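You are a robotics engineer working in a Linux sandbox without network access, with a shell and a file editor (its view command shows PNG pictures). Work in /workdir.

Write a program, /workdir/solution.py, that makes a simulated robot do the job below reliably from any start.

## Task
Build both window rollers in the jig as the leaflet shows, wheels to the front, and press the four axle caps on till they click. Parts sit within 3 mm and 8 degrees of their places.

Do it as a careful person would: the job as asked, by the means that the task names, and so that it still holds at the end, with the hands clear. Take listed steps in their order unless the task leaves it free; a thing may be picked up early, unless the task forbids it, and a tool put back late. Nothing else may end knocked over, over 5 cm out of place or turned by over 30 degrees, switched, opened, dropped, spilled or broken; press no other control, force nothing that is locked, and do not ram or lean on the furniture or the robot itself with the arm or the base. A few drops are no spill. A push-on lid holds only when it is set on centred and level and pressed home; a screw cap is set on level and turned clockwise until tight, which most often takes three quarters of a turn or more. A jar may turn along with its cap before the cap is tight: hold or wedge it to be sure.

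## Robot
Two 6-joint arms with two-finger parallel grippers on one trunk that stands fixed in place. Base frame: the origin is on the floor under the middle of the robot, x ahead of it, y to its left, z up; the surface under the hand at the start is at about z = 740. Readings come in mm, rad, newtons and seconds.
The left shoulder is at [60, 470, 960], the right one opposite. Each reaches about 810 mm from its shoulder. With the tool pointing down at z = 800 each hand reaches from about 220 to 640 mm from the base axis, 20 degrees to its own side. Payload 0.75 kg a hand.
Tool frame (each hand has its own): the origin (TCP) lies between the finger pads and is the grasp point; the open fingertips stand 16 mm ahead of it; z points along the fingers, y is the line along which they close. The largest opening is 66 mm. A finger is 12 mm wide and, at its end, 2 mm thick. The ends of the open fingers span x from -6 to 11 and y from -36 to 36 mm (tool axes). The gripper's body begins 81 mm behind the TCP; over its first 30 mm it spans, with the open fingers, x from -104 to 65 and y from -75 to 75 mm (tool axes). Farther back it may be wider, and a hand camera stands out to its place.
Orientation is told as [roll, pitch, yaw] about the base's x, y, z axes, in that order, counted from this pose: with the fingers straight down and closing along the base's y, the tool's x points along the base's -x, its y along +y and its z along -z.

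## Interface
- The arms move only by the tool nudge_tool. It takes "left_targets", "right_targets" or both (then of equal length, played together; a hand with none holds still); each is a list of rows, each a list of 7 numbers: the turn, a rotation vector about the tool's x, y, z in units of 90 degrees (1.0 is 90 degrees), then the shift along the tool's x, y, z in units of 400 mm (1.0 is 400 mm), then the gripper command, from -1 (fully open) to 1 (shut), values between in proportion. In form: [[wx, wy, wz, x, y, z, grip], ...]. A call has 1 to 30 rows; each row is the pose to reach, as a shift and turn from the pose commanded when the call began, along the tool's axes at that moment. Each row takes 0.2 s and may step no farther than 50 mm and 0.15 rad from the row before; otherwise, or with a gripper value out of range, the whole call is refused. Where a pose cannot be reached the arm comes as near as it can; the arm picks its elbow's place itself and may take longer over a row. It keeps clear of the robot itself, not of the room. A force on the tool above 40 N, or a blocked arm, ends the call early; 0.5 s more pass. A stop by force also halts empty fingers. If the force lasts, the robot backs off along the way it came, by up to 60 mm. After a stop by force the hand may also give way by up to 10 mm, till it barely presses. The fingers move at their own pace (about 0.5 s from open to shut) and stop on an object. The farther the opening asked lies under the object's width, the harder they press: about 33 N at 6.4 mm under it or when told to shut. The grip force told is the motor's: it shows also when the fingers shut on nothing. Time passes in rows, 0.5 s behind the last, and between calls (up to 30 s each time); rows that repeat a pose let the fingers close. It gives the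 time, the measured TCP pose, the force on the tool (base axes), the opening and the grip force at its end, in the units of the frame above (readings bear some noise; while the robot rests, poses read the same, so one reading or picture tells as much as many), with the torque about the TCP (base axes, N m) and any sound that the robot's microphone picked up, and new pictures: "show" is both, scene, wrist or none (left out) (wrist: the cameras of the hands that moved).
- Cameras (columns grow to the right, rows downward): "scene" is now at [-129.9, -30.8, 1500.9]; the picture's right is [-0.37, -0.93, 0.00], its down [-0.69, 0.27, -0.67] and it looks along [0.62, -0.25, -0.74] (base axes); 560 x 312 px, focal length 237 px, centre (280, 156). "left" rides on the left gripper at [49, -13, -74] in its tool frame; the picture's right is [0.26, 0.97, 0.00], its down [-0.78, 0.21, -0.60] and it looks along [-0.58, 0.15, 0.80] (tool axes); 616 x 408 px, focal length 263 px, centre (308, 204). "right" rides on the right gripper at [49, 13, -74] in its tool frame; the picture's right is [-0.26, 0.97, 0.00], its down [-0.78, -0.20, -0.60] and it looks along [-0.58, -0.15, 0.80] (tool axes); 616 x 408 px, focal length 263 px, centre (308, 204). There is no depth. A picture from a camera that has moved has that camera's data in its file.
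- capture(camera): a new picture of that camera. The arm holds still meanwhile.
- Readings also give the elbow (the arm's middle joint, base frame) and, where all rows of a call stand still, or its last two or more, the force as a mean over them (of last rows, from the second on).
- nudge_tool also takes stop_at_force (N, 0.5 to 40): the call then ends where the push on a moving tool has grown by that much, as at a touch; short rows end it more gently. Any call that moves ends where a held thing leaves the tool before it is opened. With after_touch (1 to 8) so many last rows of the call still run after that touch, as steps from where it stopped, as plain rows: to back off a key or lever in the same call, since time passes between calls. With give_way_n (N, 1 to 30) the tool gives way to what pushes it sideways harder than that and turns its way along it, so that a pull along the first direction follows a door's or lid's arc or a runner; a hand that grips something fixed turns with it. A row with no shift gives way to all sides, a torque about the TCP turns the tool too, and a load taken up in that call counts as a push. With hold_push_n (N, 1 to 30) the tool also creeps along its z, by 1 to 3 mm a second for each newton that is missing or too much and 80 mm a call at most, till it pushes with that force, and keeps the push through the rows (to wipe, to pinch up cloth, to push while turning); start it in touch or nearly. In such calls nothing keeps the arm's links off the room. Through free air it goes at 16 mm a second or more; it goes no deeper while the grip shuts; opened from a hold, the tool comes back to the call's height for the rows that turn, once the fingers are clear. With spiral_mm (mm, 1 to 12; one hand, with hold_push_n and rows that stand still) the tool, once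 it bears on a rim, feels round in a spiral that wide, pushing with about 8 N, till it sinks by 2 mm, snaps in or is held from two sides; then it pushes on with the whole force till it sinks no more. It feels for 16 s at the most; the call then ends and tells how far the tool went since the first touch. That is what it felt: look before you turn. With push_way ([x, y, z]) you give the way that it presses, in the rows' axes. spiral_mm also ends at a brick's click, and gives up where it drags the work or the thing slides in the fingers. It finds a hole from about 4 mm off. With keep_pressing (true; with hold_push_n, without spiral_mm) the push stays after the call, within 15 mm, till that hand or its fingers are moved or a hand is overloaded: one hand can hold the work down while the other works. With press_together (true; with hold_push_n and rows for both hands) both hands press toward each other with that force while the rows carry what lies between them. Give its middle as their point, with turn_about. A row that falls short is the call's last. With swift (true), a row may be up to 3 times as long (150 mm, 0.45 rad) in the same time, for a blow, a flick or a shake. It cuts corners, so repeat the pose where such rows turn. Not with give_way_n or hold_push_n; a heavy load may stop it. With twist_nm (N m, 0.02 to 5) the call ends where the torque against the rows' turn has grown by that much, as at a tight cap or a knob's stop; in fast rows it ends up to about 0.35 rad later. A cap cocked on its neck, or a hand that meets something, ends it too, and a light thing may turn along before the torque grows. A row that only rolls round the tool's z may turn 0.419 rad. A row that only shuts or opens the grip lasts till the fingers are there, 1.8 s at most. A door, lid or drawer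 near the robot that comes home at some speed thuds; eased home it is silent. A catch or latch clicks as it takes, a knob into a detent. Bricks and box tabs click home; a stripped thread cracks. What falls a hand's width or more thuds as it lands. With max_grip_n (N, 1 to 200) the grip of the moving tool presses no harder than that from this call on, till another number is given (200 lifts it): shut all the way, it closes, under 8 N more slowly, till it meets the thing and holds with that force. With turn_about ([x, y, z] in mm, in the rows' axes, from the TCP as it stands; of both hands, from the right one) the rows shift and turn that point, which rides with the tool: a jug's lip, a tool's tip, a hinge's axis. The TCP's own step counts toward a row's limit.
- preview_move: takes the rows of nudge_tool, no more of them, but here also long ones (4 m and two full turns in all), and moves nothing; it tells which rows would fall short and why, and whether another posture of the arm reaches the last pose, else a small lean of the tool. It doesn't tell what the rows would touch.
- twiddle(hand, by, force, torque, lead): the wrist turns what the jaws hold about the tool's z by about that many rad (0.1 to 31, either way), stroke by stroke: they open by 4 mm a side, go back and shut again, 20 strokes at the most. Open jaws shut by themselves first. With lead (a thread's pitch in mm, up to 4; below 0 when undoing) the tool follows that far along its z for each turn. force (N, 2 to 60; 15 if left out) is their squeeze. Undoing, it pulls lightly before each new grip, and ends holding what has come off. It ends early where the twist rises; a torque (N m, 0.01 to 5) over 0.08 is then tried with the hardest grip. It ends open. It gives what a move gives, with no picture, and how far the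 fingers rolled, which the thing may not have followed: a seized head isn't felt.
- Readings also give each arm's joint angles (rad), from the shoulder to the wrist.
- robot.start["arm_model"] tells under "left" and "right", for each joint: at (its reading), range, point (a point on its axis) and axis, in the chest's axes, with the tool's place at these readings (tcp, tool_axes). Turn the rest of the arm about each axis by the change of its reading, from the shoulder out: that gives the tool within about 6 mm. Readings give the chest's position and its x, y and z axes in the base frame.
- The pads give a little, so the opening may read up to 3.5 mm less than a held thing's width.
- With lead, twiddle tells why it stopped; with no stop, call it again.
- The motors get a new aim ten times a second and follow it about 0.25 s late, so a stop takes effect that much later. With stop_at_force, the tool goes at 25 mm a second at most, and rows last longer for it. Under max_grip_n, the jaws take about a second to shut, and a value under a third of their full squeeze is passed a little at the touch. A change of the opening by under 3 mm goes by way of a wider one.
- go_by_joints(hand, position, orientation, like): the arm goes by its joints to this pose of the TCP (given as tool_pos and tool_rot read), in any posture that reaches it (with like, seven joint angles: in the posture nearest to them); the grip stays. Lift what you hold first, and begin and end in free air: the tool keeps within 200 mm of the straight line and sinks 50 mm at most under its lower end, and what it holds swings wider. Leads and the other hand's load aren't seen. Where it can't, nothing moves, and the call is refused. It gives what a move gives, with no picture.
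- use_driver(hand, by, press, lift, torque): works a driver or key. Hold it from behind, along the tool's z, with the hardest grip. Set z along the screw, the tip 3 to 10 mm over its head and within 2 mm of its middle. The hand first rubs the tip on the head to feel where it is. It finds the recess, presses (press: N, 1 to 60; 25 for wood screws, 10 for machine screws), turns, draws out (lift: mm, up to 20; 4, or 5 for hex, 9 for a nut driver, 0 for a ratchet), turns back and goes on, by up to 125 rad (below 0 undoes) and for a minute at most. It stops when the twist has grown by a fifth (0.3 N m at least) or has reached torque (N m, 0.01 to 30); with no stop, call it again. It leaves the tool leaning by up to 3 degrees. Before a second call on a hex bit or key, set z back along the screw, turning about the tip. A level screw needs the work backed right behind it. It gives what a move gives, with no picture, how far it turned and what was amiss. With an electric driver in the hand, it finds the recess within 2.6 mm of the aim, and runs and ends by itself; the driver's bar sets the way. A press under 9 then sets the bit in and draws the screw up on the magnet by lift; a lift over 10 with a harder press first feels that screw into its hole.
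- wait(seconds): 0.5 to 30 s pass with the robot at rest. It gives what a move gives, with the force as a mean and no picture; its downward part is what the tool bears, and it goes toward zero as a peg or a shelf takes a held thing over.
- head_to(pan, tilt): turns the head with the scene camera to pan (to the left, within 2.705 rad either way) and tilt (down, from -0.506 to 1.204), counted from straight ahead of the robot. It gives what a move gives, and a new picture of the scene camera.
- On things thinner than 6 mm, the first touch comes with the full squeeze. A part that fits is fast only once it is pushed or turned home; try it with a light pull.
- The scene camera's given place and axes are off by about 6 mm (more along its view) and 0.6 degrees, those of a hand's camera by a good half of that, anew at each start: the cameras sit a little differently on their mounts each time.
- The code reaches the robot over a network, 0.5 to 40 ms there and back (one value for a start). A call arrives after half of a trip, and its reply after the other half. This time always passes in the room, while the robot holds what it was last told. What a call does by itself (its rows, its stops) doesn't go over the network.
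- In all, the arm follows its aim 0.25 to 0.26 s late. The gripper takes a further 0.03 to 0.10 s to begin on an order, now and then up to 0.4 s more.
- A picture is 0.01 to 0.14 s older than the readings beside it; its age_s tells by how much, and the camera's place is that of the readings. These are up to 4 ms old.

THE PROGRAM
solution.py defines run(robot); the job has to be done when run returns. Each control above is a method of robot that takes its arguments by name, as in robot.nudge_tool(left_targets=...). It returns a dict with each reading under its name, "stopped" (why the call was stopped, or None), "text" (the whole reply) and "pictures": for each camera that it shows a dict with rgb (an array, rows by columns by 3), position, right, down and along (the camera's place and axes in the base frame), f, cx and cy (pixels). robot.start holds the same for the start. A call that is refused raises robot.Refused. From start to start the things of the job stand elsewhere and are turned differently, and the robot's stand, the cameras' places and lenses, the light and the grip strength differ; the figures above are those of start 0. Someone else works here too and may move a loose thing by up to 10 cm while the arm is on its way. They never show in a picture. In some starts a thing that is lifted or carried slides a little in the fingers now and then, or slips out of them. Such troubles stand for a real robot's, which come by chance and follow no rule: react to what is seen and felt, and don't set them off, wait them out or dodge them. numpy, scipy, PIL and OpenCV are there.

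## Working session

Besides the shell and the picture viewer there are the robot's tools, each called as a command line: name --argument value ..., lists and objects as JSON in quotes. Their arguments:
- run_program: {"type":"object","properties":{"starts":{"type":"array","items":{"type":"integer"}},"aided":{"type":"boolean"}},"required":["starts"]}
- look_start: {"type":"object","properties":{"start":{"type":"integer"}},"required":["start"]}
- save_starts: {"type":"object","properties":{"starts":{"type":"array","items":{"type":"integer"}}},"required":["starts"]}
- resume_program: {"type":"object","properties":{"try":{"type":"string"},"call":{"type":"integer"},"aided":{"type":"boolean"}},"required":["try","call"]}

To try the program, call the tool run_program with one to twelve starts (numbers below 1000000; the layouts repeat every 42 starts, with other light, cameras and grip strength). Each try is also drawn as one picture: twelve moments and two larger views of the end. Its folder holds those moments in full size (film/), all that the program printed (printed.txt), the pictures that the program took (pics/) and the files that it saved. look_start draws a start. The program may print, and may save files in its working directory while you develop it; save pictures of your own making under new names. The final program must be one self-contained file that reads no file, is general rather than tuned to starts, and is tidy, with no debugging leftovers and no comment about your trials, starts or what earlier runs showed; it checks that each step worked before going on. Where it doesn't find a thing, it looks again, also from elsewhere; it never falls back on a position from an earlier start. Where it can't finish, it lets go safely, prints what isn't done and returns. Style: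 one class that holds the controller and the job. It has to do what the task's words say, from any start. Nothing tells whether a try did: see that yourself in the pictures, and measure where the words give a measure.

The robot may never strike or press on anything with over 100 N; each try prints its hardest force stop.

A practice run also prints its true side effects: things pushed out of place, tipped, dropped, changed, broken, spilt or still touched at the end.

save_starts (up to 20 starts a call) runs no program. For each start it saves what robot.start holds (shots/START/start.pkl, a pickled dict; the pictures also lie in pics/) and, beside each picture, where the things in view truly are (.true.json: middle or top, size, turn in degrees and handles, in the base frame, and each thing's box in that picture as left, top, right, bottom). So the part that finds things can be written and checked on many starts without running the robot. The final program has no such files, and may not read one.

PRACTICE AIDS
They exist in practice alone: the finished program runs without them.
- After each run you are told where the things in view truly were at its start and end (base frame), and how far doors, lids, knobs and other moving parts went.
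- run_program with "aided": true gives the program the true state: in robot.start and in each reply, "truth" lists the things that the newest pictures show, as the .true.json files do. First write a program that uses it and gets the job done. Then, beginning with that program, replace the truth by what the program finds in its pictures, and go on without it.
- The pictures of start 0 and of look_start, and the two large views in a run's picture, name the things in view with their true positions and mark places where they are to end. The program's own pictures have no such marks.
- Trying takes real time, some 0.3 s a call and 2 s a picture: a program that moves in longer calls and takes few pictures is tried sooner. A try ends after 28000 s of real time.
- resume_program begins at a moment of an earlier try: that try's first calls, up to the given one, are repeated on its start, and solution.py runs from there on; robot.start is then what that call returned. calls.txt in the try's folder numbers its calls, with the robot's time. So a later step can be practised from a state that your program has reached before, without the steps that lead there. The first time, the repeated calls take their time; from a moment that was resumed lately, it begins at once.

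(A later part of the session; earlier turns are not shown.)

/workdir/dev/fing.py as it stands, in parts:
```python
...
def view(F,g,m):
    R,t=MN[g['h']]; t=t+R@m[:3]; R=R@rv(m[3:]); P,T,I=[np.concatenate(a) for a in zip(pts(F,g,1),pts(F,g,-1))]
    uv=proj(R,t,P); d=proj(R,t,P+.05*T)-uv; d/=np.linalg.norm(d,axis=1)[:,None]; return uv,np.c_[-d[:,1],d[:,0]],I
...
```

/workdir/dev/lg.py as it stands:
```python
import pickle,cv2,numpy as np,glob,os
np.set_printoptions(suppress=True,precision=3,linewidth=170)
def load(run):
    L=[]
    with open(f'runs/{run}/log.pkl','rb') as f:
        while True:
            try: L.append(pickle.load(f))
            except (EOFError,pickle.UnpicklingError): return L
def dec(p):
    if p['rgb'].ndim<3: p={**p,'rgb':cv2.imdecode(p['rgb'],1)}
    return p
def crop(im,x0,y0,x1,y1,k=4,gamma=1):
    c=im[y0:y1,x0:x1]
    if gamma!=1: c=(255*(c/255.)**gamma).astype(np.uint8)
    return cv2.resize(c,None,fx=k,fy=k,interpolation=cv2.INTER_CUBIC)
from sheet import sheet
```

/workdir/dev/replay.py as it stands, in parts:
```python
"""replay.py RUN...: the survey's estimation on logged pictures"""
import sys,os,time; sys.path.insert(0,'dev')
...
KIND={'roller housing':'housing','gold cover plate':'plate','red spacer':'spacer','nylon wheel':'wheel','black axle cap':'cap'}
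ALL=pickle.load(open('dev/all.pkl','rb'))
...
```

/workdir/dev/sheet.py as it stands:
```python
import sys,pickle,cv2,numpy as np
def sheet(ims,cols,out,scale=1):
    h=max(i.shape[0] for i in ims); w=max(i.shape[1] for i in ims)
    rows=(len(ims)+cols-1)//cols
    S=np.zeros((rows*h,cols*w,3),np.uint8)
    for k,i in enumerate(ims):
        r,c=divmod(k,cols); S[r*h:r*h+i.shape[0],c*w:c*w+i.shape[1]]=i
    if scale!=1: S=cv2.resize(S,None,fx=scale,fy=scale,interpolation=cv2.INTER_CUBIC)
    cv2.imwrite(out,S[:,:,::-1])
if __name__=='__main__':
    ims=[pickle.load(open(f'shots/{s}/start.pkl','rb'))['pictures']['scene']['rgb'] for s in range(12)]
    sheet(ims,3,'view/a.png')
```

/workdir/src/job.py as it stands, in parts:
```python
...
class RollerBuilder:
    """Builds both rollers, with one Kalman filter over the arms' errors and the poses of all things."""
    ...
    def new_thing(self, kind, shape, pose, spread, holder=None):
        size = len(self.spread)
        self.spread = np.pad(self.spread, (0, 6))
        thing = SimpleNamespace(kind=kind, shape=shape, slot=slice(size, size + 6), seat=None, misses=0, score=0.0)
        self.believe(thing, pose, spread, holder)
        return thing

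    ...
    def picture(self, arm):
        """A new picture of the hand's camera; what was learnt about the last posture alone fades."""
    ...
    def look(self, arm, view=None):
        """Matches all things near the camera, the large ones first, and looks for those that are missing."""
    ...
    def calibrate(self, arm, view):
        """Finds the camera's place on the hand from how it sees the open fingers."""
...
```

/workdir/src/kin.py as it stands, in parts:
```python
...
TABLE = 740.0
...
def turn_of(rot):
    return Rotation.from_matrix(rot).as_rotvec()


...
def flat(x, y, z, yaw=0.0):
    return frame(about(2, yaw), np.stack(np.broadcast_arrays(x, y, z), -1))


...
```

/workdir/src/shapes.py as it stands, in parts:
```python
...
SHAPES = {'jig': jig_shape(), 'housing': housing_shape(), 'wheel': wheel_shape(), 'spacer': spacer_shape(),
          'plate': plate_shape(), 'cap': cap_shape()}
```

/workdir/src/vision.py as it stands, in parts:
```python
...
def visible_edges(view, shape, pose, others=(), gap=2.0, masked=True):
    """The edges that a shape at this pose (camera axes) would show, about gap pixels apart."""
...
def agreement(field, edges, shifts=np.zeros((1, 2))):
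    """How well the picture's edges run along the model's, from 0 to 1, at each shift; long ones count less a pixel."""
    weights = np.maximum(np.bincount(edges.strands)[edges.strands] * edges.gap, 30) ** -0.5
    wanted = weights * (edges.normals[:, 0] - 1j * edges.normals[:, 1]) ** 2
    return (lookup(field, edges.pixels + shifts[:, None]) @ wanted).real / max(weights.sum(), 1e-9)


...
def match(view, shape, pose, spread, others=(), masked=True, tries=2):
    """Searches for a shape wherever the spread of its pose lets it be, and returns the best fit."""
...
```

run_program --starts '[1,2,7,9,12,13,14,26,28,33]'

```text
start 1: the program ran to its end; ended at 63 s after 24 calls; force stops 0; side effects: none; picture: runs/015_start1/film.png
truly, at the start (base frame, mm): roller housing middle [485.0, 194.0, 753.0], turned 96.0 degrees; red spacer middle [673.0, 309.0, 745.0], turned 75.0 degrees; gold cover plate middle [526.0, -192.0, 749.0], turned 65.0 degrees; nylon wheel middle [423.0, 334.0, 745.0], turned 101.0 degrees; nylon wheel middle [346.0, 134.0, 745.0], turned 86.0 degrees; roller housing middle [341.0, 23.0, 753.0], turned -80.0 degrees; red spacer middle [262.0, 306.0, 745.0], turned 109.0 degrees; gold cover plate middle [435.0, -97.0, 749.0], turned 91.0 degrees; nylon wheel middle [428.0, 232.0, 745.0], turned 84.0 degrees; nylon wheel middle [346.0, 204.0, 745.0], turned 126.0 degrees; black axle cap middle [282.0, -39.0, 746.0], turned -122.0 degrees; black axle cap middle [301.0, -73.0, 746.0], turned 75.0 degrees; black axle cap middle [379.0, -217.0, 746.0], turned 82.0 degrees; black axle cap middle [317.0, -155.0, 746.0], turned 89.0 degrees; clear filter housing middle [440.0, 405.0, 802.0], turned 90.0 degrees; clear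 filter housing middle [388.0, 490.0, 802.0], turned 90.0 degrees
truly, at the end (base frame, mm): roller housing middle [485.0, 194.0, 753.0], turned 96.0 degrees; red spacer middle [673.0, 309.0, 745.0], turned 75.0 degrees; gold cover plate middle [526.0, -192.0, 749.0], turned 65.0 degrees; nylon wheel middle [423.0, 334.0, 745.0], turned 101.0 degrees; nylon wheel middle [346.0, 134.0, 745.0], turned 86.0 degrees; roller housing middle [341.0, 23.0, 753.0], turned -80.0 degrees; red spacer middle [262.0, 306.0, 745.0], turned 109.0 degrees; gold cover plate middle [435.0, -97.0, 749.0], turned 91.0 degrees; nylon wheel middle [428.0, 232.0, 745.0], turned 84.0 degrees; nylon wheel middle [346.0, 204.0, 745.0], turned 126.0 degrees; black axle cap middle [282.0, -39.0, 746.0], turned -122.0 degrees; black axle cap middle [301.0, -73.0, 746.0], turned 75.0 degrees; black axle cap middle [379.0, -217.0, 746.0], turned 82.0 degrees; clear filter housing middle [388.0, 490.0, 802.0], turned 90.0 degrees; swan neck spout middle [300.0, 477.0, 810.0], turned -90.0 degrees; clear filter housing middle [440.0, 405.0, 802.0], turned 90.0 degrees
truly, parts that move: light switch rocker turns from -7 (shut) to 7 (open) degrees: 7 at the start, 7 to 7 on the way, 7 at the end

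start 2: the program ran to its end; ended at 63 s after 25 calls; force stops 0; side effects: none; picture: runs/015_start2/film.png
truly, at the start (base frame, mm): roller housing middle [438.0, 23.0, 753.0], turned 161.0 degrees; red spacer middle [382.0, -111.0, 745.0], turned -147.0 degrees; gold cover plate middle [422.0, -50.0, 749.0], turned 169.0 degrees; nylon wheel middle [538.0, 257.0, 745.0], turned 71.0 degrees; nylon wheel middle [474.0, 122.0, 745.0], turned -147.0 degrees; roller housing middle [570.0, 167.0, 753.0], turned -118.0 degrees; red spacer middle [420.0, 116.0, 745.0], turned 59.0 degrees; gold cover plate middle [601.0, -183.0, 749.0], turned -147.0 degrees; nylon wheel middle [485.0, 184.0, 745.0], turned 91.0 degrees; nylon wheel middle [417.0, 208.0, 745.0], turned 20.0 degrees; black axle cap middle [522.0, -168.0, 746.0], turned -6.0 degrees; black axle cap middle [448.0, -121.0, 746.0], turned 156.0 degrees; black axle cap middle [466.0, -168.0, 746.0], turned 122.0 degrees; black axle cap middle [385.0, -191.0, 746.0], turned 66.0 degrees; clear filter housing middle [540.0, 354.0, 802.0], turned 90.0 degrees; swan neck spout middle [400.0, 427.0, 810.0], turned -90.0 degrees
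truly, at the end (base frame, mm): roller housing middle [438.0, 23.0, 753.0], turned 161.0 degrees; red spacer middle [382.0, -111.0, 745.0], turned -147.0 degrees; gold cover plate middle [422.0, -50.0, 749.0], turned 169.0 degrees; nylon wheel middle [538.0, 257.0, 745.0], turned 71.0 degrees; nylon wheel middle [474.0, 122.0, 745.0], turned -147.0 degrees; roller housing middle [570.0, 167.0, 753.0], turned -118.0 degrees; red spacer middle [420.0, 116.0, 745.0], turned 59.0 degrees; gold cover plate middle [601.0, -183.0, 749.0], turned -147.0 degrees; nylon wheel middle [485.0, 184.0, 745.0], turned 91.0 degrees; nylon wheel middle [417.0, 208.0, 745.0], turned 20.0 degrees; black axle cap middle [522.0, -168.0, 746.0], turned -6.0 degrees; black axle cap middle [448.0, -121.0, 746.0], turned 156.0 degrees; black axle cap middle [466.0, -168.0, 746.0], turned 122.0 degrees; swan neck spout middle [400.0, 427.0, 810.0], turned -90.0 degrees; clear filter housing middle [488.0, 439.0, 802.0], turned 90.0 degrees; roller leaflet middle [748.0, -16.0, 883.0], turned -90.0 degrees

start 7: the program ran to its end; ended at 66 s after 24 calls; force stops 0; side effects: none; picture: runs/015_start7/film.png
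truly, at the start (base frame, mm): roller housing middle [530.0, 146.0, 753.0], turned 48.0 degrees; red spacer middle [521.0, -292.0, 745.0], turned 14.0 degrees; gold cover plate middle [394.0, -141.0, 749.0], turned 174.0 degrees; nylon wheel middle [419.0, 203.0, 745.0], turned 112.0 degrees; nylon wheel middle [414.0, 146.0, 745.0], turned 80.0 degrees; roller housing middle [385.0, 42.0, 753.0], turned -2.0 degrees; red spacer middle [511.0, -180.0, 745.0], turned 88.0 degrees; gold cover plate middle [376.0, -54.0, 749.0], turned 4.0 degrees; nylon wheel middle [351.0, 201.0, 745.0], turned 174.0 degrees; nylon wheel middle [354.0, 150.0, 745.0], turned 117.0 degrees; black axle cap middle [435.0, -197.0, 746.0], turned 102.0 degrees; black axle cap middle [472.0, -249.0, 746.0], turned 128.0 degrees; black axle cap middle [438.0, -311.0, 746.0], turned -109.0 degrees; black axle cap middle [325.0, -286.0, 746.0], turned 86.0 degrees; clear filter housing middle [490.0, 304.0, 802.0], turned 90.0 degrees; swan neck spout middle [350.0, 377.0, 810.0], turned -90.0 degrees
truly, at the end (base frame, mm): roller housing middle [530.0, 146.0, 753.0], turned 48.0 degrees; red spacer middle [521.0, -292.0, 745.0], turned 14.0 degrees; gold cover plate middle [394.0, -141.0, 749.0], turned 174.0 degrees; nylon wheel middle [419.0, 203.0, 745.0], turned 112.0 degrees; nylon wheel middle [414.0, 146.0, 745.0], turned 80.0 degrees; roller housing middle [385.0, 42.0, 753.0], turned -2.0 degrees; red spacer middle [511.0, -180.0, 745.0], turned 88.0 degrees; gold cover plate middle [376.0, -54.0, 749.0], turned 4.0 degrees; nylon wheel middle [351.0, 201.0, 745.0], turned 174.0 degrees; nylon wheel middle [354.0, 150.0, 745.0], turned 117.0 degrees; black axle cap middle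 [435.0, -197.0, 746.0], turned 102.0 degrees; black axle cap middle [472.0, -249.0, 746.0], turned 128.0 degrees; black axle cap middle [438.0, -311.0, 746.0], turned -109.0 degrees; swan neck spout middle [350.0, 377.0, 810.0], turned -90.0 degrees; clear filter housing middle [438.0, 389.0, 802.0], turned 90.0 degrees; roller leaflet middle [695.0, -77.0, 883.0], turned -93.0 degrees

start 9: the program ran to its end; ended at 59 s after 25 calls; force stops 0; side effects: none; picture: runs/015_start9/film.png
truly, at the start (base frame, mm): roller housing middle [527.0, 135.0, 753.0], turned 28.0 degrees; red spacer middle [461.0, -203.0, 745.0], turned 75.0 degrees; gold cover plate middle [525.0, -353.0, 749.0], turned -168.0 degrees; nylon wheel middle [439.0, 152.0, 745.0], turned 89.0 degrees; nylon wheel middle [427.0, 98.0, 745.0], turned 85.0 degrees; roller housing middle [386.0, 9.0, 753.0], turned 176.0 degrees; red spacer middle [325.0, -317.0, 745.0], turned -111.0 degrees; gold cover plate middle [365.0, -166.0, 749.0], turned 109.0 degrees; nylon wheel middle [424.0, 204.0, 745.0], turned -110.0 degrees; nylon wheel middle [504.0, 23.0, 745.0], turned 74.0 degrees; black axle cap middle [442.0, -263.0, 746.0], turned 118.0 degrees; black axle cap middle [545.0, -277.0, 746.0], turned -161.0 degrees; black axle cap middle [486.0, -252.0, 746.0], turned 72.0 degrees; black axle cap middle [346.0, -373.0, 746.0], turned 77.0 degrees; clear filter housing middle [490.0, 255.0, 802.0], turned 90.0 degrees; swan neck spout middle [350.0, 327.0, 810.0], turned -90.0 degrees
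truly, at the end (base frame, mm): roller housing middle [527.0, 135.0, 753.0], turned 28.0 degrees; red spacer middle [461.0, -203.0, 745.0], turned 75.0 degrees; gold cover plate middle [525.0, -353.0, 749.0], turned -168.0 degrees; nylon wheel middle [439.0, 152.0, 745.0], turned 89.0 degrees; nylon wheel middle [427.0, 98.0, 745.0], turned 85.0 degrees; roller housing middle [386.0, 9.0, 753.0], turned 176.0 degrees; red spacer middle [325.0, -317.0, 745.0], turned -111.0 degrees; gold cover plate middle [365.0, -166.0, 749.0], turned 109.0 degrees; nylon wheel middle [424.0, 204.0, 745.0], turned -110.0 degrees; nylon wheel middle [504.0, 23.0, 745.0], turned 74.0 degrees; black axle cap middle [442.0, -263.0, 746.0], turned 118.0 degrees; black axle cap middle [545.0, -277.0, 746.0], turned -161.0 degrees; black axle cap middle [486.0, -252.0, 746.0], turned 72.0 degrees; black axle cap middle [346.0, -373.0, 746.0], turned 77.0 degrees; swan neck spout middle [350.0, 327.0, 810.0], turned -90.0 degrees; roller leaflet middle [698.0, -107.0, 883.0], turned -87.0 degrees

start 12: the program ran to its end; ended at 66 s after 24 calls; force stops 0; side effects: none; picture: runs/015_start12/film.png
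truly, at the start (base frame, mm): roller housing middle [640.0, 311.0, 753.0], turned 16.0 degrees; red spacer middle [543.0, -192.0, 745.0], turned 51.0 degrees; gold cover plate middle [605.0, -152.0, 749.0], turned 77.0 degrees; nylon wheel middle [504.0, 281.0, 745.0], turned 96.0 degrees; nylon wheel middle [428.0, 105.0, 745.0], turned -136.0 degrees; roller housing middle [426.0, 366.0, 753.0], turned 51.0 degrees; red spacer middle [555.0, 171.0, 745.0], turned -90.0 degrees; gold cover plate middle [431.0, -16.0, 749.0], turned 86.0 degrees; nylon wheel middle [491.0, 189.0, 745.0], turned 52.0 degrees; nylon wheel middle [405.0, 205.0, 745.0], turned 111.0 degrees; black axle cap middle [485.0, -133.0, 746.0], turned 66.0 degrees; black axle cap middle [474.0, -84.0, 746.0], turned 118.0 degrees; black axle cap middle [398.0, -163.0, 746.0], turned 65.0 degrees; clear filter housing middle [540.0, 404.0, 802.0], turned 90.0 degrees; swan neck spout middle [400.0, 477.0, 810.0], turned -90.0 degrees; clear filter housing middle [488.0, 489.0, 802.0], turned 90.0 degrees
truly, at the end (base frame, mm): roller housing middle [640.0, 311.0, 753.0], turned 16.0 degrees; red spacer middle [543.0, -192.0, 745.0], turned 51.0 degrees; gold cover plate middle [605.0, -152.0, 749.0], turned 77.0 degrees; nylon wheel middle [428.0, 105.0, 745.0], turned -136.0 degrees; roller housing middle [426.0, 366.0, 753.0], turned 51.0 degrees; red spacer middle [555.0, 171.0, 745.0], turned -90.0 degrees; gold cover plate middle [431.0, -16.0, 749.0], turned 86.0 degrees; nylon wheel middle [491.0, 189.0, 745.0], turned 52.0 degrees; nylon wheel middle [405.0, 205.0, 745.0], turned 111.0 degrees; black axle cap middle [485.0, -133.0, 746.0], turned 66.0 degrees; black axle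 cap middle [474.0, -84.0, 746.0], turned 118.0 degrees; black axle cap middle [490.0, -196.0, 746.0], turned 88.0 degrees; black axle cap middle [398.0, -163.0, 746.0], turned 65.0 degrees; swan neck spout middle [400.0, 477.0, 810.0], turned -90.0 degrees; clear filter housing middle [488.0, 489.0, 802.0], turned 90.0 degrees; roller leaflet middle [757.0, 46.0, 883.0], turned -90.0 degrees

start 13: the program ran to its end; ended at 63 s after 25 calls; force stops 0; side effects: none; picture: runs/015_start13/film.png
truly, at the start (base frame, mm): roller housing middle [433.0, -79.0, 753.0], turned 40.0 degrees; red spacer middle [443.0, -190.0, 745.0], turned -97.0 degrees; gold cover plate middle [610.0, -326.0, 749.0], turned 87.0 degrees; nylon wheel middle [502.0, 192.0, 745.0], turned 104.0 degrees; nylon wheel middle [451.0, 22.0, 745.0], turned 77.0 degrees; roller housing middle [579.0, 93.0, 753.0], turned 146.0 degrees; red spacer middle [475.0, 124.0, 745.0], turned 23.0 degrees; gold cover plate middle [515.0, -259.0, 749.0], turned 91.0 degrees; nylon wheel middle [413.0, 150.0, 745.0], turned 78.0 degrees; nylon wheel middle [377.0, 40.0, 745.0], turned 168.0 degrees; black axle cap middle [371.0, -177.0, 746.0], turned 64.0 degrees; black axle cap middle [447.0, -247.0, 746.0], turned 100.0 degrees; black axle cap middle [463.0, -285.0, 746.0], turned 113.0 degrees; black axle cap middle [465.0, -320.0, 746.0], turned -170.0 degrees; clear filter housing middle [540.0, 255.0, 802.0], turned 90.0 degrees; swan neck spout middle [400.0, 327.0, 810.0], turned -90.0 degrees
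truly, at the end (base frame, mm): roller housing middle [433.0, -79.0, 753.0], turned 40.0 degrees; red spacer middle [443.0, -190.0, 745.0], turned -97.0 degrees; gold cover plate middle [610.0, -326.0, 749.0], turned 87.0 degrees; nylon wheel middle [502.0, 192.0, 745.0], turned 104.0 degrees; nylon wheel middle [451.0, 22.0, 745.0], turned 77.0 degrees; roller housing middle [579.0, 93.0, 753.0], turned 146.0 degrees; gold cover plate middle [515.0, -259.0, 749.0], turned 91.0 degrees; nylon wheel middle [413.0, 150.0, 745.0], turned 78.0 degrees; nylon wheel middle [377.0, 40.0, 745.0], turned 168.0 degrees; black axle cap middle [371.0, -177.0, 746.0], turned 64.0 degrees; black axle cap middle [447.0, -247.0, 746.0], turned 100.0 degrees; black axle cap middle [463.0, -285.0, 746.0], turned 113.0 degrees; black axle cap middle [465.0, -320.0, 746.0], turned -170.0 degrees; swan neck spout middle [400.0, 327.0, 810.0], turned -90.0 degrees; grey inlet elbow middle [413.0, 467.0, 755.0], turned -75.0 degrees; roller leaflet middle [754.0, -87.0, 883.0], turned -92.0 degrees

start 14: the program ran to its end; ended at 60 s after 24 calls; force stops 0; side effects: none; picture: runs/015_start14/film.png
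truly, at the start (base frame, mm): roller housing middle [501.0, 88.0, 753.0], turned -100.0 degrees; red spacer middle [296.0, -222.0, 745.0], turned -80.0 degrees; gold cover plate middle [373.0, -161.0, 749.0], turned 83.0 degrees; nylon wheel middle [391.0, 154.0, 745.0], turned 86.0 degrees; nylon wheel middle [362.0, 90.0, 745.0], turned 115.0 degrees; roller housing middle [434.0, 54.0, 753.0], turned 80.0 degrees; red spacer middle [289.0, -154.0, 745.0], turned -10.0 degrees; gold cover plate middle [303.0, -34.0, 749.0], turned 24.0 degrees; nylon wheel middle [307.0, 116.0, 745.0], turned 115.0 degrees; nylon wheel middle [300.0, 54.0, 745.0], turned 88.0 degrees; black axle cap middle [496.0, -306.0, 746.0], turned 116.0 degrees; black axle cap middle [431.0, -258.0, 746.0], turned 80.0 degrees; black axle cap middle [394.0, -281.0, 746.0], turned 75.0 degrees; black axle cap middle [362.0, -362.0, 746.0], turned 178.0 degrees; roller leaflet middle [647.0, -140.0, 883.0], turned -91.0 degrees; clear filter housing middle [440.0, 254.0, 802.0], turned 90.0 degrees
truly, at the end (base frame, mm): roller housing middle [501.0, 88.0, 753.0], turned -100.0 degrees; red spacer middle [296.0, -222.0, 745.0], turned -80.0 degrees; gold cover plate middle [373.0, -161.0, 749.0], turned 83.0 degrees; nylon wheel middle [391.0, 154.0, 745.0], turned 86.0 degrees; nylon wheel middle [362.0, 90.0, 745.0], turned 115.0 degrees; roller housing middle [434.0, 54.0, 753.0], turned 80.0 degrees; red spacer middle [289.0, -154.0, 745.0], turned -10.0 degrees; gold cover plate middle [303.0, -34.0, 749.0], turned 24.0 degrees; nylon wheel middle [307.0, 116.0, 745.0], turned 115.0 degrees; nylon wheel middle [300.0, 54.0, 745.0], turned 88.0 degrees; black axle cap middle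 [496.0, -306.0, 746.0], turned 116.0 degrees; black axle cap middle [431.0, -258.0, 746.0], turned 80.0 degrees; black axle cap middle [394.0, -281.0, 746.0], turned 75.0 degrees; black axle cap middle [362.0, -362.0, 746.0], turned 178.0 degrees; roller leaflet middle [647.0, -140.0, 883.0], turned -91.0 degrees; clear filter housing middle [388.0, 339.0, 802.0], turned 90.0 degrees

start 26: the program ran to its end; ended at 63 s after 24 calls; force stops 0; side effects: none; picture: runs/015_start26/film.png
truly, at the start (base frame, mm): roller housing middle [590.0, 55.0, 753.0], turned -86.0 degrees; red spacer middle [398.0, -176.0, 745.0], turned -92.0 degrees; gold cover plate middle [545.0, -312.0, 749.0], turned -68.0 degrees; nylon wheel middle [351.0, -1.0, 745.0], turned 50.0 degrees; nylon wheel middle [527.0, 98.0, 745.0], turned 90.0 degrees; roller housing middle [608.0, 172.0, 753.0], turned 155.0 degrees; red spacer middle [466.0, 84.0, 745.0], turned 40.0 degrees; gold cover plate middle [317.0, -319.0, 749.0], turned -100.0 degrees; nylon wheel middle [445.0, 147.0, 745.0], turned 71.0 degrees; nylon wheel middle [339.0, -65.0, 745.0], turned 104.0 degrees; black axle cap middle [358.0, -203.0, 746.0], turned 84.0 degrees; black axle cap middle [431.0, -307.0, 746.0], turned 64.0 degrees; black axle cap middle [473.0, -228.0, 746.0], turned 55.0 degrees; black axle cap middle [404.0, -359.0, 746.0], turned 128.0 degrees; clear filter housing middle [490.0, 255.0, 802.0], turned 90.0 degrees; swan neck spout middle [350.0, 327.0, 810.0], turned -90.0 degrees
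truly, at the end (base frame, mm): roller housing middle [590.0, 55.0, 753.0], turned -86.0 degrees; red spacer middle [398.0, -176.0, 745.0], turned -92.0 degrees; gold cover plate middle [545.0, -312.0, 749.0], turned -68.0 degrees; nylon wheel middle [351.0, -1.0, 745.0], turned 50.0 degrees; nylon wheel middle [527.0, 98.0, 745.0], turned 90.0 degrees; roller housing middle [608.0, 172.0, 753.0], turned 155.0 degrees; red spacer middle [466.0, 84.0, 745.0], turned 40.0 degrees; gold cover plate middle [317.0, -319.0, 749.0], turned -100.0 degrees; nylon wheel middle [445.0, 147.0, 745.0], turned 71.0 degrees; nylon wheel middle [339.0, -65.0, 745.0], turned 104.0 degrees; black axle cap middle [358.0, -203.0, 746.0], turned 84.0 degrees; black axle cap middle [431.0, -307.0, 746.0], turned 64.0 degrees; black axle cap middle [473.0, -228.0, 746.0], turned 55.0 degrees; black axle cap middle [404.0, -359.0, 746.0], turned 128.0 degrees; roller leaflet middle [706.0, -155.0, 883.0], turned -88.0 degrees; swan neck spout middle [350.0, 327.0, 810.0], turned -90.0 degrees

start 28: the program ran to its end; ended at 66 s after 24 calls; force stops 0; side effects: none; picture: runs/015_start28/film.png
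truly, at the start (base frame, mm): roller housing middle [683.0, 237.0, 753.0], turned 150.0 degrees; gold cover plate middle [637.0, -250.0, 749.0], turned -106.0 degrees; nylon wheel middle [560.0, 116.0, 745.0], turned 52.0 degrees; nylon wheel middle [482.0, 99.0, 745.0], turned 85.0 degrees; roller housing middle [438.0, 12.0, 753.0], turned 33.0 degrees; red spacer middle [464.0, -125.0, 745.0], turned 98.0 degrees; gold cover plate middle [573.0, -264.0, 749.0], turned -93.0 degrees; nylon wheel middle [435.0, 180.0, 745.0], turned 65.0 degrees; nylon wheel middle [523.0, 174.0, 745.0], turned -43.0 degrees; black axle cap middle [562.0, -169.0, 746.0], turned 76.0 degrees; black axle cap middle [489.0, -197.0, 746.0], turned 86.0 degrees; black axle cap middle [394.0, -100.0, 746.0], turned 65.0 degrees; black axle cap middle [418.0, -273.0, 746.0], turned -5.0 degrees; clear filter housing middle [540.0, 304.0, 802.0], turned 90.0 degrees; swan neck spout middle [400.0, 377.0, 810.0], turned -90.0 degrees; clear filter housing middle [488.0, 389.0, 802.0], turned 90.0 degrees
truly, at the end (base frame, mm): roller housing middle [683.0, 237.0, 753.0], turned 150.0 degrees; red spacer middle [468.0, -304.0, 745.0], turned 7.0 degrees; gold cover plate middle [637.0, -250.0, 749.0], turned -106.0 degrees; nylon wheel middle [560.0, 116.0, 745.0], turned 52.0 degrees; nylon wheel middle [482.0, 99.0, 745.0], turned 85.0 degrees; roller housing middle [438.0, 12.0, 753.0], turned 33.0 degrees; red spacer middle [464.0, -125.0, 745.0], turned 98.0 degrees; gold cover plate middle [573.0, -264.0, 749.0], turned -93.0 degrees; nylon wheel middle [435.0, 180.0, 745.0], turned 65.0 degrees; nylon wheel middle [523.0, 174.0, 745.0], turned -43.0 degrees; black axle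 cap middle [562.0, -169.0, 746.0], turned 76.0 degrees; black axle cap middle [489.0, -197.0, 746.0], turned 86.0 degrees; black axle cap middle [394.0, -100.0, 746.0], turned 65.0 degrees; black axle cap middle [418.0, -273.0, 746.0], turned -5.0 degrees; swan neck spout middle [400.0, 377.0, 810.0], turned -90.0 degrees; clear filter housing middle [488.0, 389.0, 802.0], turned 90.0 degrees

start 33: the program ran to its end; ended at 62 s after 24 calls; force stops 0; side effects: none; picture: runs/015_start33/film.png
truly, at the start (base frame, mm): roller housing middle [502.0, 281.0, 753.0], turned -66.0 degrees; red spacer middle [419.0, -5.0, 745.0], turned 17.0 degrees; gold cover plate middle [577.0, -56.0, 749.0], turned 113.0 degrees; nylon wheel middle [481.0, 391.0, 745.0], turned 77.0 degrees; nylon wheel middle [338.0, 188.0, 745.0], turned 13.0 degrees; roller housing middle [345.0, 87.0, 753.0], turned 63.0 degrees; red spacer middle [448.0, -106.0, 745.0], turned -179.0 degrees; gold cover plate middle [505.0, -94.0, 749.0], turned -84.0 degrees; nylon wheel middle [418.0, 293.0, 745.0], turned 74.0 degrees; nylon wheel middle [389.0, 230.0, 745.0], turned 93.0 degrees; black axle cap middle [422.0, 72.0, 746.0], turned -75.0 degrees; black axle cap middle [372.0, -26.0, 746.0], turned 61.0 degrees; black axle cap middle [335.0, -68.0, 746.0], turned 69.0 degrees; black axle cap middle [366.0, -142.0, 746.0], turned 105.0 degrees; clear filter housing middle [490.0, 454.0, 802.0], turned 90.0 degrees; clear filter housing middle [438.0, 539.0, 802.0], turned 90.0 degrees
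truly, at the end (base frame, mm): roller housing middle [502.0, 281.0, 753.0], turned -66.0 degrees; red spacer middle [419.0, -5.0, 745.0], turned 17.0 degrees; gold cover plate middle [577.0, -56.0, 749.0], turned 113.0 degrees; nylon wheel middle [481.0, 391.0, 745.0], turned 77.0 degrees; nylon wheel middle [338.0, 188.0, 745.0], turned 13.0 degrees; roller housing middle [345.0, 87.0, 753.0], turned 63.0 degrees; red spacer middle [448.0, -106.0, 745.0], turned -179.0 degrees; gold cover plate middle [505.0, -94.0, 749.0], turned -84.0 degrees; nylon wheel middle [418.0, 293.0, 745.0], turned 74.0 degrees; nylon wheel middle [389.0, 230.0, 745.0], turned 93.0 degrees; black axle cap middle [422.0, 72.0, 746.0], turned -75.0 degrees; black axle cap middle [372.0, -26.0, 746.0], turned 61.0 degrees; black axle cap middle [335.0, -68.0, 746.0], turned 69.0 degrees; black axle cap middle [366.0, -142.0, 746.0], turned 105.0 degrees; swan neck spout middle [350.0, 527.0, 810.0], turned -90.0 degrees; clear filter housing middle [438.0, 539.0, 802.0], turned 90.0 degrees
truly, parts that move: light switch rocker turns from -7 (shut) to 7 (open) degrees: 7 at the start, 7 to 7 on the way, 7 at the end
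```

```bash
cd /workdir; python3 dev/replay.py -l $(cd runs; ls -d 015_*); grep -h -c LOCATE runs/015_*/trace.txt | tr '\n' ' '; grep -h -E "^ +[0-9]+ (left|right) \[" runs/015_*/trace.txt
```

```text
015_start1 n 14 err mean 1.2 max 9.1 jig [-1.1 -0.4] -0.0 
015_start12 n 14 err mean 1.2 max 9.1 jig [-1.9  1.4] 0.4 
015_start13 n 14 err mean 11.4 max 14.3 jig [-12.3   3.9] 5.1 housing d18 y-3 spacer d22 y-2 wheel d19 y7 wheel d25 y-4 wheel d15 y-7 plate d16 y-2 cap d20 y-0 cap d19 y-0 spacer d17 y-3 cap d19 y2 cap d21 y6
015_start14 n 14 err mean 1.5 max 10.8 jig [-0.3 -3.1] -0.1 
015_start2 n 14 err mean 2.4 max 4.3 jig [4.5 1.1] 0.4 
015_start26 n 14 err mean 7.0 max 8.3 jig [-0.8  9.1] 0.5 
015_start28 n 14 err mean 0.7 max 1.3 jig [-0.2 -0.6] -0.1 spacer d179 y89
015_start33 n 14 err mean 0.9 max 1.5 jig [ 2.9 -0.6] 0.1 
015_start7 n 14 err mean 6.9 max 10.8 jig [-7.6 -0.7] 1.0 cap d21 y3
015_start9 n 14 err mean 1.3 max 8.3 jig [5.3 2.5] 0.1 
0 0 5 0 0 0 0 0 6 0   24 left [-0.62  0.06  0.2   1.71 -1.57  2.57] [-4.59 -0.84  1.16] [ 0.1  -1.86  1.65]
  24 right [-0.33  0.13 -0.04  0.79  0.04  3.04] [-1.11 -0.58  2.54] [-0.15 -1.48  2.78]
  24 left [ 0.4   0.12 -0.14  0.34  2.8   1.34] [ 4.61 -1.97  0.76] [-1.85  2.29 -7.81]
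  24 right [-0.01 -0.05  0.16  1.32 -1.77 -0.38] [-2.6  -3.12  0.91] [-4.91  1.84 -0.05]
  25 left [-0.16 -0.42  1.22 -1.02 -0.26 -5.52] [1.28 2.8  0.11] [-2.16  4.01 -1.92]
  25 right [ 1.96 -0.41  0.26 -0.29  0.04  0.77] [-0.43 -4.42 -1.28] [1.55 1.84 0.06]
  24 left [-0.9   0.22 -0.21  1.9  -0.5   3.9 ] [-1.68 -1.71  0.93] [ 2.29 -0.8  -2.33]
  24 right [-0.67  0.21 -0.53  0.31  2.98  1.39] [ 4.12  0.44 -0.63] [-0.62 -0.31  4.07]
  25 left [ 0.91 -0.19 -0.06 -3.07 -1.1  -1.33] [-1.06  4.17 -1.1 ] [-0.05  4.16  1.29]
  25 right [ 0.24 -0.05 -0.13 -1.09  0.36 -3.06] [ 2.52  1.07 -0.79] [-2.97 -1.02  6.38]
  24 left [0.33 0.56 0.14 0.12 1.09 0.52] [ 0.26 -0.68  5.55] [ 0.39  1.   -0.57]
  24 right [ 0.87 -0.06 -0.25 -1.28 -0.32  2.61] [ 0.42 -0.6  -0.36] [ 4.64  3.62 -1.4 ]
  24 left [ 0.46 -0.07  0.27 -1.92 -1.18 -0.55] [-2.06  2.72  1.54] [-0.49  1.37  7.05]
  24 right [-0.13  0.09  0.1   0.18  0.6   0.12] [1.9  0.11 0.54] [-0.74  2.22 -0.11]
  24 left [-0.59 -0.03  0.15  2.61 -2.81 -0.48] [-6.33 -3.38  0.07] [-1.22 -0.73  4.39]
  24 right [ 0.99  0.73 -0.99 -3.49 -0.98 -1.98] [-2.62  3.56  1.09] [ 0.53 -0.76 -0.12]
  24 left [ 2.7   2.97 -3.45 -2.81  4.49  2.09] [ 6.37 -5.29  1.91] [-2.04 -2.14 -2.13]
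  24 right [ 0.84  0.28 -0.19 -0.98 -2.67 -1.52] [-10.83  -1.03   3.72] [ 0.64  4.17 -1.49]
  25 left [ 1.14  0.13  0.   -2.96 -2.27  0.38] [-3.85  3.88  2.98] [2.97 0.96 3.97]
  25 right [-0.63  0.01 -0.56  2.26 -1.69  0.41] [-1.85  0.52 -0.66] [ 1.54 -3.63  2.76]
```

```bash
cd /workdir; for s in 13 7; do grep -E "look|LOCATE|MISHAP" runs/015_start$s/trace.txt | cut -c1-170; echo; done
```

```text
   8  look l fi*=0.81/1.0/1 ji=0.46/0.9/4 ho=0.53/1.0/1 n 9
  10   LOCATE lost
  10  look l fi*=0.89/1.0/1 sp!0.31/1.0/4 wh!-0.09/1.0/3 wh!0.05/1.0/3 wh!0.20/1.0/3 ji!0.27/0.4/4 ho=0.73/1.0/2 n 13
  12   LOCATE lost
  12  look l fi*=0.97/1.0/1 ho!0.13/0.4/1 sp!0.06/1.0/3 wh!0.05/0.6/2 wh!0.16/0.6/3 wh!0.35/1.0/2 n 12
  14   LOCATE lost
  14  look l fi*=0.93/1.0/0 ho!0.37/1.0/4 ho!0.16/0.4/2 sp!-0.13/1.0/1 wh!0.33/0.9/2 wh!-0.08/1.0/1 wh!0.18/1.0/2 wh!-0.09/1.0/2 wh!0.09/0.8/3 n 12
  16   LOCATE lost
  16  look l fi*=0.81/1.0/1 ho=0.49/0.7/5 wh!0.20/1.0/4 wh!0.05/0.7/0 wh!-0.16/0.9/2 ji!0.16/0.5/5 n 12
  19   LOCATE lost
  19  look r fi*=0.87/1.0/1 ho=0.73/0.9/2 sp!0.20/1.0/4 wh!0.17/1.0/3 wh!0.23/0.7/3 wh!0.04/0.9/2 ca!0.12/1.0/4 ji!0.31/0.9/1 n 15
  21  look r fi*=0.94/1.0/1 ho=0.73/0.8/3 sp!0.04/1.0/3 sp!0.06/1.0/3 ca!-0.01/0.9/2 ca!-0.00/0.8/3 ca!0.00/1.0/3 ca!0.04/1.0/1 ji=0.40/0.6/4 ji!0.54/0.5/8 n 16
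  23  look r fi*=0.93/1.0/1 ca!0.09/1.0/2 ca!0.05/1.0/3 n 15
  25  look r fi*=0.96/1.0/1 ho=0.66/0.9/2 n 15

   7  look l fi*=0.92/1.0/1 ji!0.36/0.9/4 ho=0.62/1.0/2 pl!0.64/1.0/6 n 8
   9   LOCATE lost
   9  look l fi*=0.91/1.0/1 wh!-0.02/1.0/1 wh!-0.14/1.0/2 wh!0.15/1.0/2 wh!0.25/1.0/2 ji=0.41/0.5/5 ho=0.57/1.0/5 n 9
  11   LOCATE lost
  11  look l fi*=0.92/1.0/1 ho!0.08/0.5/1 wh!0.03/1.0/3 wh!0.02/1.0/3 wh!0.05/1.0/4 wh!0.12/1.0/3 n 9
  13   LOCATE lost
  13  look l fi*=0.97/1.0/0 ho=0.48/1.0/5 ho!0.32/1.0/5 wh!0.72/1.0/9 n 9
  15   LOCATE lost
  15  look l fi*=0.94/1.0/1 ho=0.68/1.0/3 ho!0.06/1.0/4 wh!0.26/1.0/2 wh!0.24/1.0/1 n 8
  18   LOCATE lost
  18  look r fi*=0.92/1.0/2 ji!0.29/0.9/2 ho=0.67/0.7/1 n 13
  20   LOCATE doubt
  20  look r fi*=0.91/1.0/1 ji=0.51/0.6/6 ji=0.51/0.6/4 n 15
  22  look r fi*=0.90/1.0/1 ca!0.26/1.0/2 ca!0.27/1.0/2 n 15
  24  look r fi*=0.98/1.0/0 n 15
```

```bash
cd /workdir; python3 dev/vw.py 015_start13 8 -f; cp view/v.png view/a.png;  python3 dev/vw.py 015_start7 7 -f; python3 -c "
import cv2,numpy as np
a=cv2.imread('view/a.png')[:,:616];b=cv2.imread('view/v.png')[:,:616]
cv2.imwrite('view/v.png',cv2.resize(np.hstack([a,b]),None,fx=1.3,fy=1.3))"
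```

```text
(no output)
```

View /workdir/view/v.png

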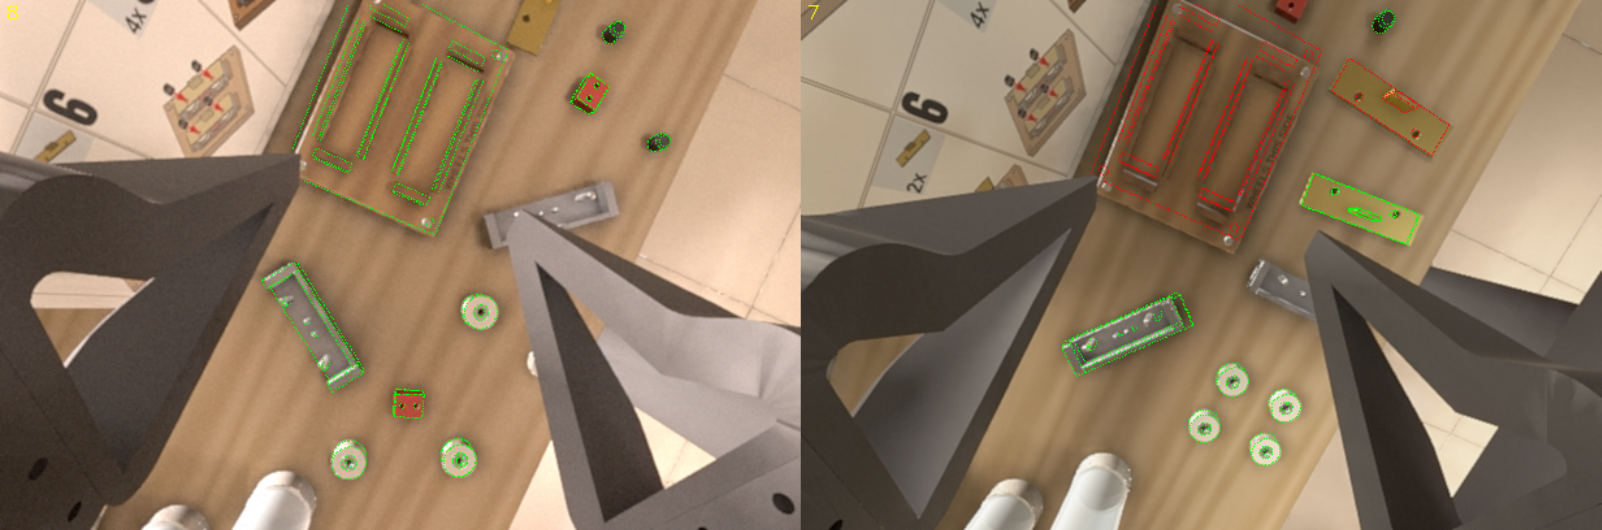

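```bash
cd /workdir; cat dev/lg.py; cat > dev/t20.py <<'E'
import sys; sys.path.insert(0,'dev')
from replay import *
for run in sys.argv[1:]:
    L=load(run); s=int(run.split('start')[1])
    pics=[{**o,'pictures':{h:dec(p) for h,p in o['pictures'].items()}} for n,k,o in L[1:] if o.get('pictures')]
    rb=SimpleNamespace(start=L[0][2],_put=lambda n,k,o: 0); b=RollerBuilder(rb); b.drive=lambda *a,**k:None
    arm=b.arms[0]; b.reading=pics[0]; view=b.picture(arm); b.calibrate(arm,view)
    jx,jy=ALL[s%42][0]; axes=np.kron(np.eye(2), view.back[:3, :3]); out=[]
    t0=time.time()
    for x,y in np.mgrid[-20:21:10,-20:21:10].reshape(2,-1).T:
        spread=axes@np.diag([8,8,8,.03,.03,.04])**2@axes.T
        f=match(view,SHAPES['jig'],view.back@flat(jx+x,jy+y,TABLE),spread)
        if f: p=np.linalg.inv(view.back)@f.pose; out.append((round(f.score,2),round(agreement(view.fields[0],f.edges)[0],2),*(p[:3,3]-(jx,jy,740)).round(),*np.degrees(turn_of(p[:3,:3])).round(1)))
    out.sort(reverse=True); print(run,time.time()-t0)
    last=None
    for o in out:
        if last is None or np.abs(np.subtract(o,last))[2:5].max()>3: print('  ',np.array(o))
        last=o
        if o[0]<0.42:break
E
python3 dev/t20.py 015_start13 015_start7 015_start26 015_start2
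```

```text
import pickle,cv2,numpy as np,glob,os
np.set_printoptions(suppress=True,precision=3,linewidth=170)
def load(run):
    L=[]
    with open(f'runs/{run}/log.pkl','rb') as f:
        while True:
            try: L.append(pickle.load(f))
            except (EOFError,pickle.UnpicklingError): return L
def dec(p):
    if p['rgb'].ndim<3: p={**p,'rgb':cv2.imdecode(p['rgb'],1)}
    return p
def crop(im,x0,y0,x1,y1,k=4,gamma=1):
    c=im[y0:y1,x0:x1]
    if gamma!=1: c=(255*(c/255.)**gamma).astype(np.uint8)
    return cv2.resize(c,None,fx=k,fy=k,interpolation=cv2.INTER_CUBIC)
from sheet import sheet
015_start13 1.4550347328186035
   [ 0.56  0.59 -9.    6.    2.   -0.3  -2.4  -0.9 ]
   [ 0.54  0.58 -7.   12.   19.   -0.7  -2.9  -1.1 ]
   [ 0.54  0.58 -8.    6.    1.   -0.3  -4.7  -0.1 ]
   [ 0.53  0.6  -1.    5.   -2.    0.7  -4.9   0.1 ]
   [ 0.53  0.57 -6.    7.   -1.    2.2  -7.2   1.1 ]
   [ 0.52  0.6  -1.    5.   -3.    0.7  -4.6   0.  ]
   [ 0.52  0.55 -9.    6.    1.   -0.2  -2.4  -1.  ]
   [ 0.51  0.62 -3.    9.   -1.    2.5  -0.2   0.  ]
   [ 0.51  0.58 -1.    2.   -6.   -0.8  -3.8   0.1 ]
   [ 0.51  0.58 -2.    6.    1.    0.3  -3.5  -0.3 ]
   [ 0.47  0.57 -3.   12.   12.    1.8  -4.2   1.7 ]
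   [ 0.38  0.47  2.   -2.   -6.   -1.   -2.3   5.2 ]
015_start7 1.530346155166626
   [  0.53   0.61   0.   -10.    12.    -1.3    7.    -1.1 ]
   [  0.52   0.59   0.   -12.     8.    -0.9    6.7    0.3 ]
   [ 0.52  0.53 -1.   -9.   18.   -2.1  -1.7  -0.1 ]
   [ 0.5  0.6  7.  -5.  24.   0.5 -4.5  3.2]
   [  0.5   0.6   0.  -12.   11.   -1.9   3.    0.3]
   [  0.5    0.58   2.   -14.    -6.     0.5    1.5    0.2 ]
   [ 0.5   0.51 -1.   -7.   14.    2.1  -2.6  -0.1 ]
   [  0.49   0.57   2.   -15.    -7.    -0.8   -1.2    1.7 ]
   [ 0.48  0.57  7.   -4.   17.   -2.6  -5.1   1.  ]
   [ 0.48  0.53  0.   -8.    9.    2.9  -1.7   0.7 ]
   [  0.47   0.55   3.   -15.     6.    -4.7   -2.8    2.6 ]
   [  0.47   0.52  -1.   -10.    16.    -1.8   -0.1    0.2 ]
   [ 0.46  0.55  6.   -8.   12.    1.8  -2.2   0.3 ]
   [  0.46   0.54   2.   -10.     3.     2.7   -1.1    3.  ]
   [ 0.45  0.54  6.   -8.   11.    1.2  -3.2   0.1 ]
   [ 0.45  0.53  2.   -9.   10.   -2.9   2.1   3.6 ]
   [ 0.44  0.55  6.    2.   23.    0.8  -0.4   2.5 ]
   [  0.44   0.51   2.   -10.     7.     0.1   -0.3    3.2 ]
   [ 0.42  0.5   6.    0.   14.    0.7  -3.    0.4 ]
   [ 0.42  0.46 -3.   -8.    3.    3.6  -0.7  -0.9 ]
   [ 0.39  0.48  6.    5.   21.    1.7   0.9   3.3 ]
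015_start26 1.4805443286895752
   [ 0.73  0.71  8.   -7.    8.   -2.5  -2.2   1.7 ]
   [ 0.64  0.67  8.   -2.    7.    2.1  -4.9   0.4 ]
   [ 0.57  0.62  8.   15.    8.   -0.9  -4.8   1.3 ]
   [ 0.56  0.61  8.   11.    5.   -3.2  -2.3   1.6 ]
   [ 0.52  0.55  8.   25.    8.   -0.1  -3.9   1.6 ]
015_start2 1.6858773231506348
   [  0.59   0.54   0.    14.   -12.     2.7   -0.6   -2.1 ]
   [ 0.51  0.54  3.   23.    7.    4.2  -1.4  -2.3 ]
   [ 0.51  0.53  2.   25.   15.    6.9  -0.8  -2.8 ]
   [ 0.51  0.52  3.   23.    7.    4.   -1.7  -2.3 ]
   [ 0.5   0.46  0.   14.   -6.    1.1   1.6  -2.3 ]
   [ 0.49  0.52  8.   15.   -9.    3.6  -2.5  -1.9 ]
   [ 0.49  0.52  4.   22.    4.    1.5  -1.1  -3.3 ]
   [ 0.49  0.51  3.   23.    8.    4.5  -0.6  -2.6 ]
   [  0.49   0.49   7.    11.   -22.    -1.2   -1.3   -1.7 ]
   [  0.47   0.51  -6.    15.   -11.     3.4   -0.3   -2.1 ]
   [ 0.47  0.49  2.   22.   11.    1.4  -1.1  -2.1 ]
   [  0.46   0.52   8.    15.   -15.    -0.5   -5.3    3.3 ]
   [ 0.44  0.48  5.   12.   -6.   -0.    1.    0.  ]
   [ 0.43  0.47 -9.   15.   -0.    1.9   4.5  -2.5 ]
   [ 0.34  0.41  5.    5.   -1.   -0.2  -3.2  -4.  ]
```

```bash
cd /workdir; cat > dev/t21.py <<'E'
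"""true camera poses for survey pictures -> dev/cams.pkl"""
import sys; sys.path.insert(0,'dev')
from replay import *
out=[]
for run in sys.argv[1:]:
    L=load(run); s=int(run.split('start')[1])
    pics=[{**o,'pictures':{h:dec(p) for h,p in o['pictures'].items()}} for n,k,o in L[1:] if o.get('pictures')]
    rb=SimpleNamespace(start=L[0][2],_put=lambda n,k,o: 0); b=RollerBuilder(rb); b.drive=lambda *a,**k:None
    jx,jy=ALL[s%42][0]; b.jig=b.new_thing('jig',SHAPES['jig'],flat(jx,jy,740.),[.3,.3,.1,.001,.001,.001]); b.things=[]
    for t in ALL[s%42][1]:
        if t['name'] in KIND: k=KIND[t['name']]; b.things.append(b.new_thing(k,SHAPES[k],flat(*t['centre'][:2],740.,np.radians(t['yaw'])),[.6,.6,.1,.001,.001,.015]))
    b.missing=lambda k:False; b.is_loose=lambda t:False
    line=[]
    for rep in range(2):
      for i,o in enumerate(pics):
        arm=b.arms['right' in o['pictures']]; b.reading=o; view=b.picture(arm); b.calibrate(arm,view); b.look(arm,view)
        if rep:
            e=visible_edges(view,SHAPES['jig'],view.back@b.jig.pose)
            line.append('%d:%.2f/%.1f'%(sum(t.score>0 for t in b.things),agreement(view.fields[1],e)[0] if e.count>10 else 0,e.share))
            out.append(dict(run=run,i=i,hand=arm.name,pic=o['pictures'][arm.name],back=view.back,mask=view.mask,jig=b.jig.pose,things=[(t.kind,t.pose,t.score) for t in b.things]))
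    print(run,*line,flush=True)
pickle.dump(out,open('tmp/cams%s.pkl'%sys.argv[1],'wb'))
E
(python3 dev/t21.py 015_start13 015_start7 015_start26 015_start2 015_start1 & python3 dev/t21.py 015_start9 015_start12 015_start14 015_start28 015_start33; wait)
```

```text
015_start13 6:0.49/0.5 10:0.50/0.9 7:0.59/0.5 5:0.00/0.0 6:0.00/0.0 3:0.59/0.3 9:0.57/0.9 6:0.65/0.5 7:0.00/0.0 8:0.71/0.1
015_start9 6:0.75/0.9 9:0.77/0.9 5:0.78/0.4 4:0.00/0.0 6:0.00/0.0 4:0.78/0.2 9:0.71/1.0 7:0.72/0.7 8:0.00/0.0 7:0.63/0.1
015_start7 7:0.45/0.9 10:0.55/1.0 6:0.60/0.6 5:0.00/0.0 6:0.00/0.0 4:0.62/0.1 9:0.55/0.9 7:0.69/0.6 6:0.00/0.0 7:0.66/0.0
015_start12 8:0.62/0.9 8:0.64/0.9 6:0.72/0.5 4:0.00/0.0 7:0.65/0.0 3:0.66/0.6 10:0.62/1.0 6:0.76/0.6 5:0.00/0.0 7:0.58/0.2
015_start26 6:0.71/0.5 8:0.69/0.9 5:0.79/0.4 4:0.00/0.0 7:0.00/0.0 5:0.74/0.1 8:0.68/0.9 8:0.71/0.6 7:0.00/0.0 7:0.55/0.1
015_start14 4:0.76/0.7 9:0.75/0.9 8:0.80/0.7 6:0.00/0.0 7:0.00/0.0 5:0.81/0.2 7:0.71/0.9 8:0.73/1.0 8:0.50/0.1 4:0.66/0.7
015_start2 8:0.56/1.0 11:0.56/0.9 7:0.73/0.5 4:0.00/0.0 7:0.00/0.0 4:0.64/0.6 9:0.52/0.9 8:0.62/0.6 6:0.00/0.0 7:0.67/0.2
015_start28 6:0.72/0.8 8:0.73/0.9 5:0.76/0.4 3:0.00/0.0 6:0.00/0.0 3:0.73/0.6 8:0.71/0.9 5:0.80/0.6 4:0.00/0.0 8:0.66/0.2
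015_start1 5:0.73/1.0 7:0.69/0.9 6:0.79/0.6 4:0.00/0.0 7:0.00/0.0 6:0.77/0.1 8:0.67/0.9 5:0.77/0.6 6:0.00/0.0 6:0.62/0.1
015_start33 11:0.69/1.0 9:0.70/0.9 6:0.81/0.4 4:0.00/0.0 6:0.76/0.0 3:0.79/0.5 10:0.62/1.0 8:0.72/0.7 7:0.00/0.0 9:0.60/0.1
```

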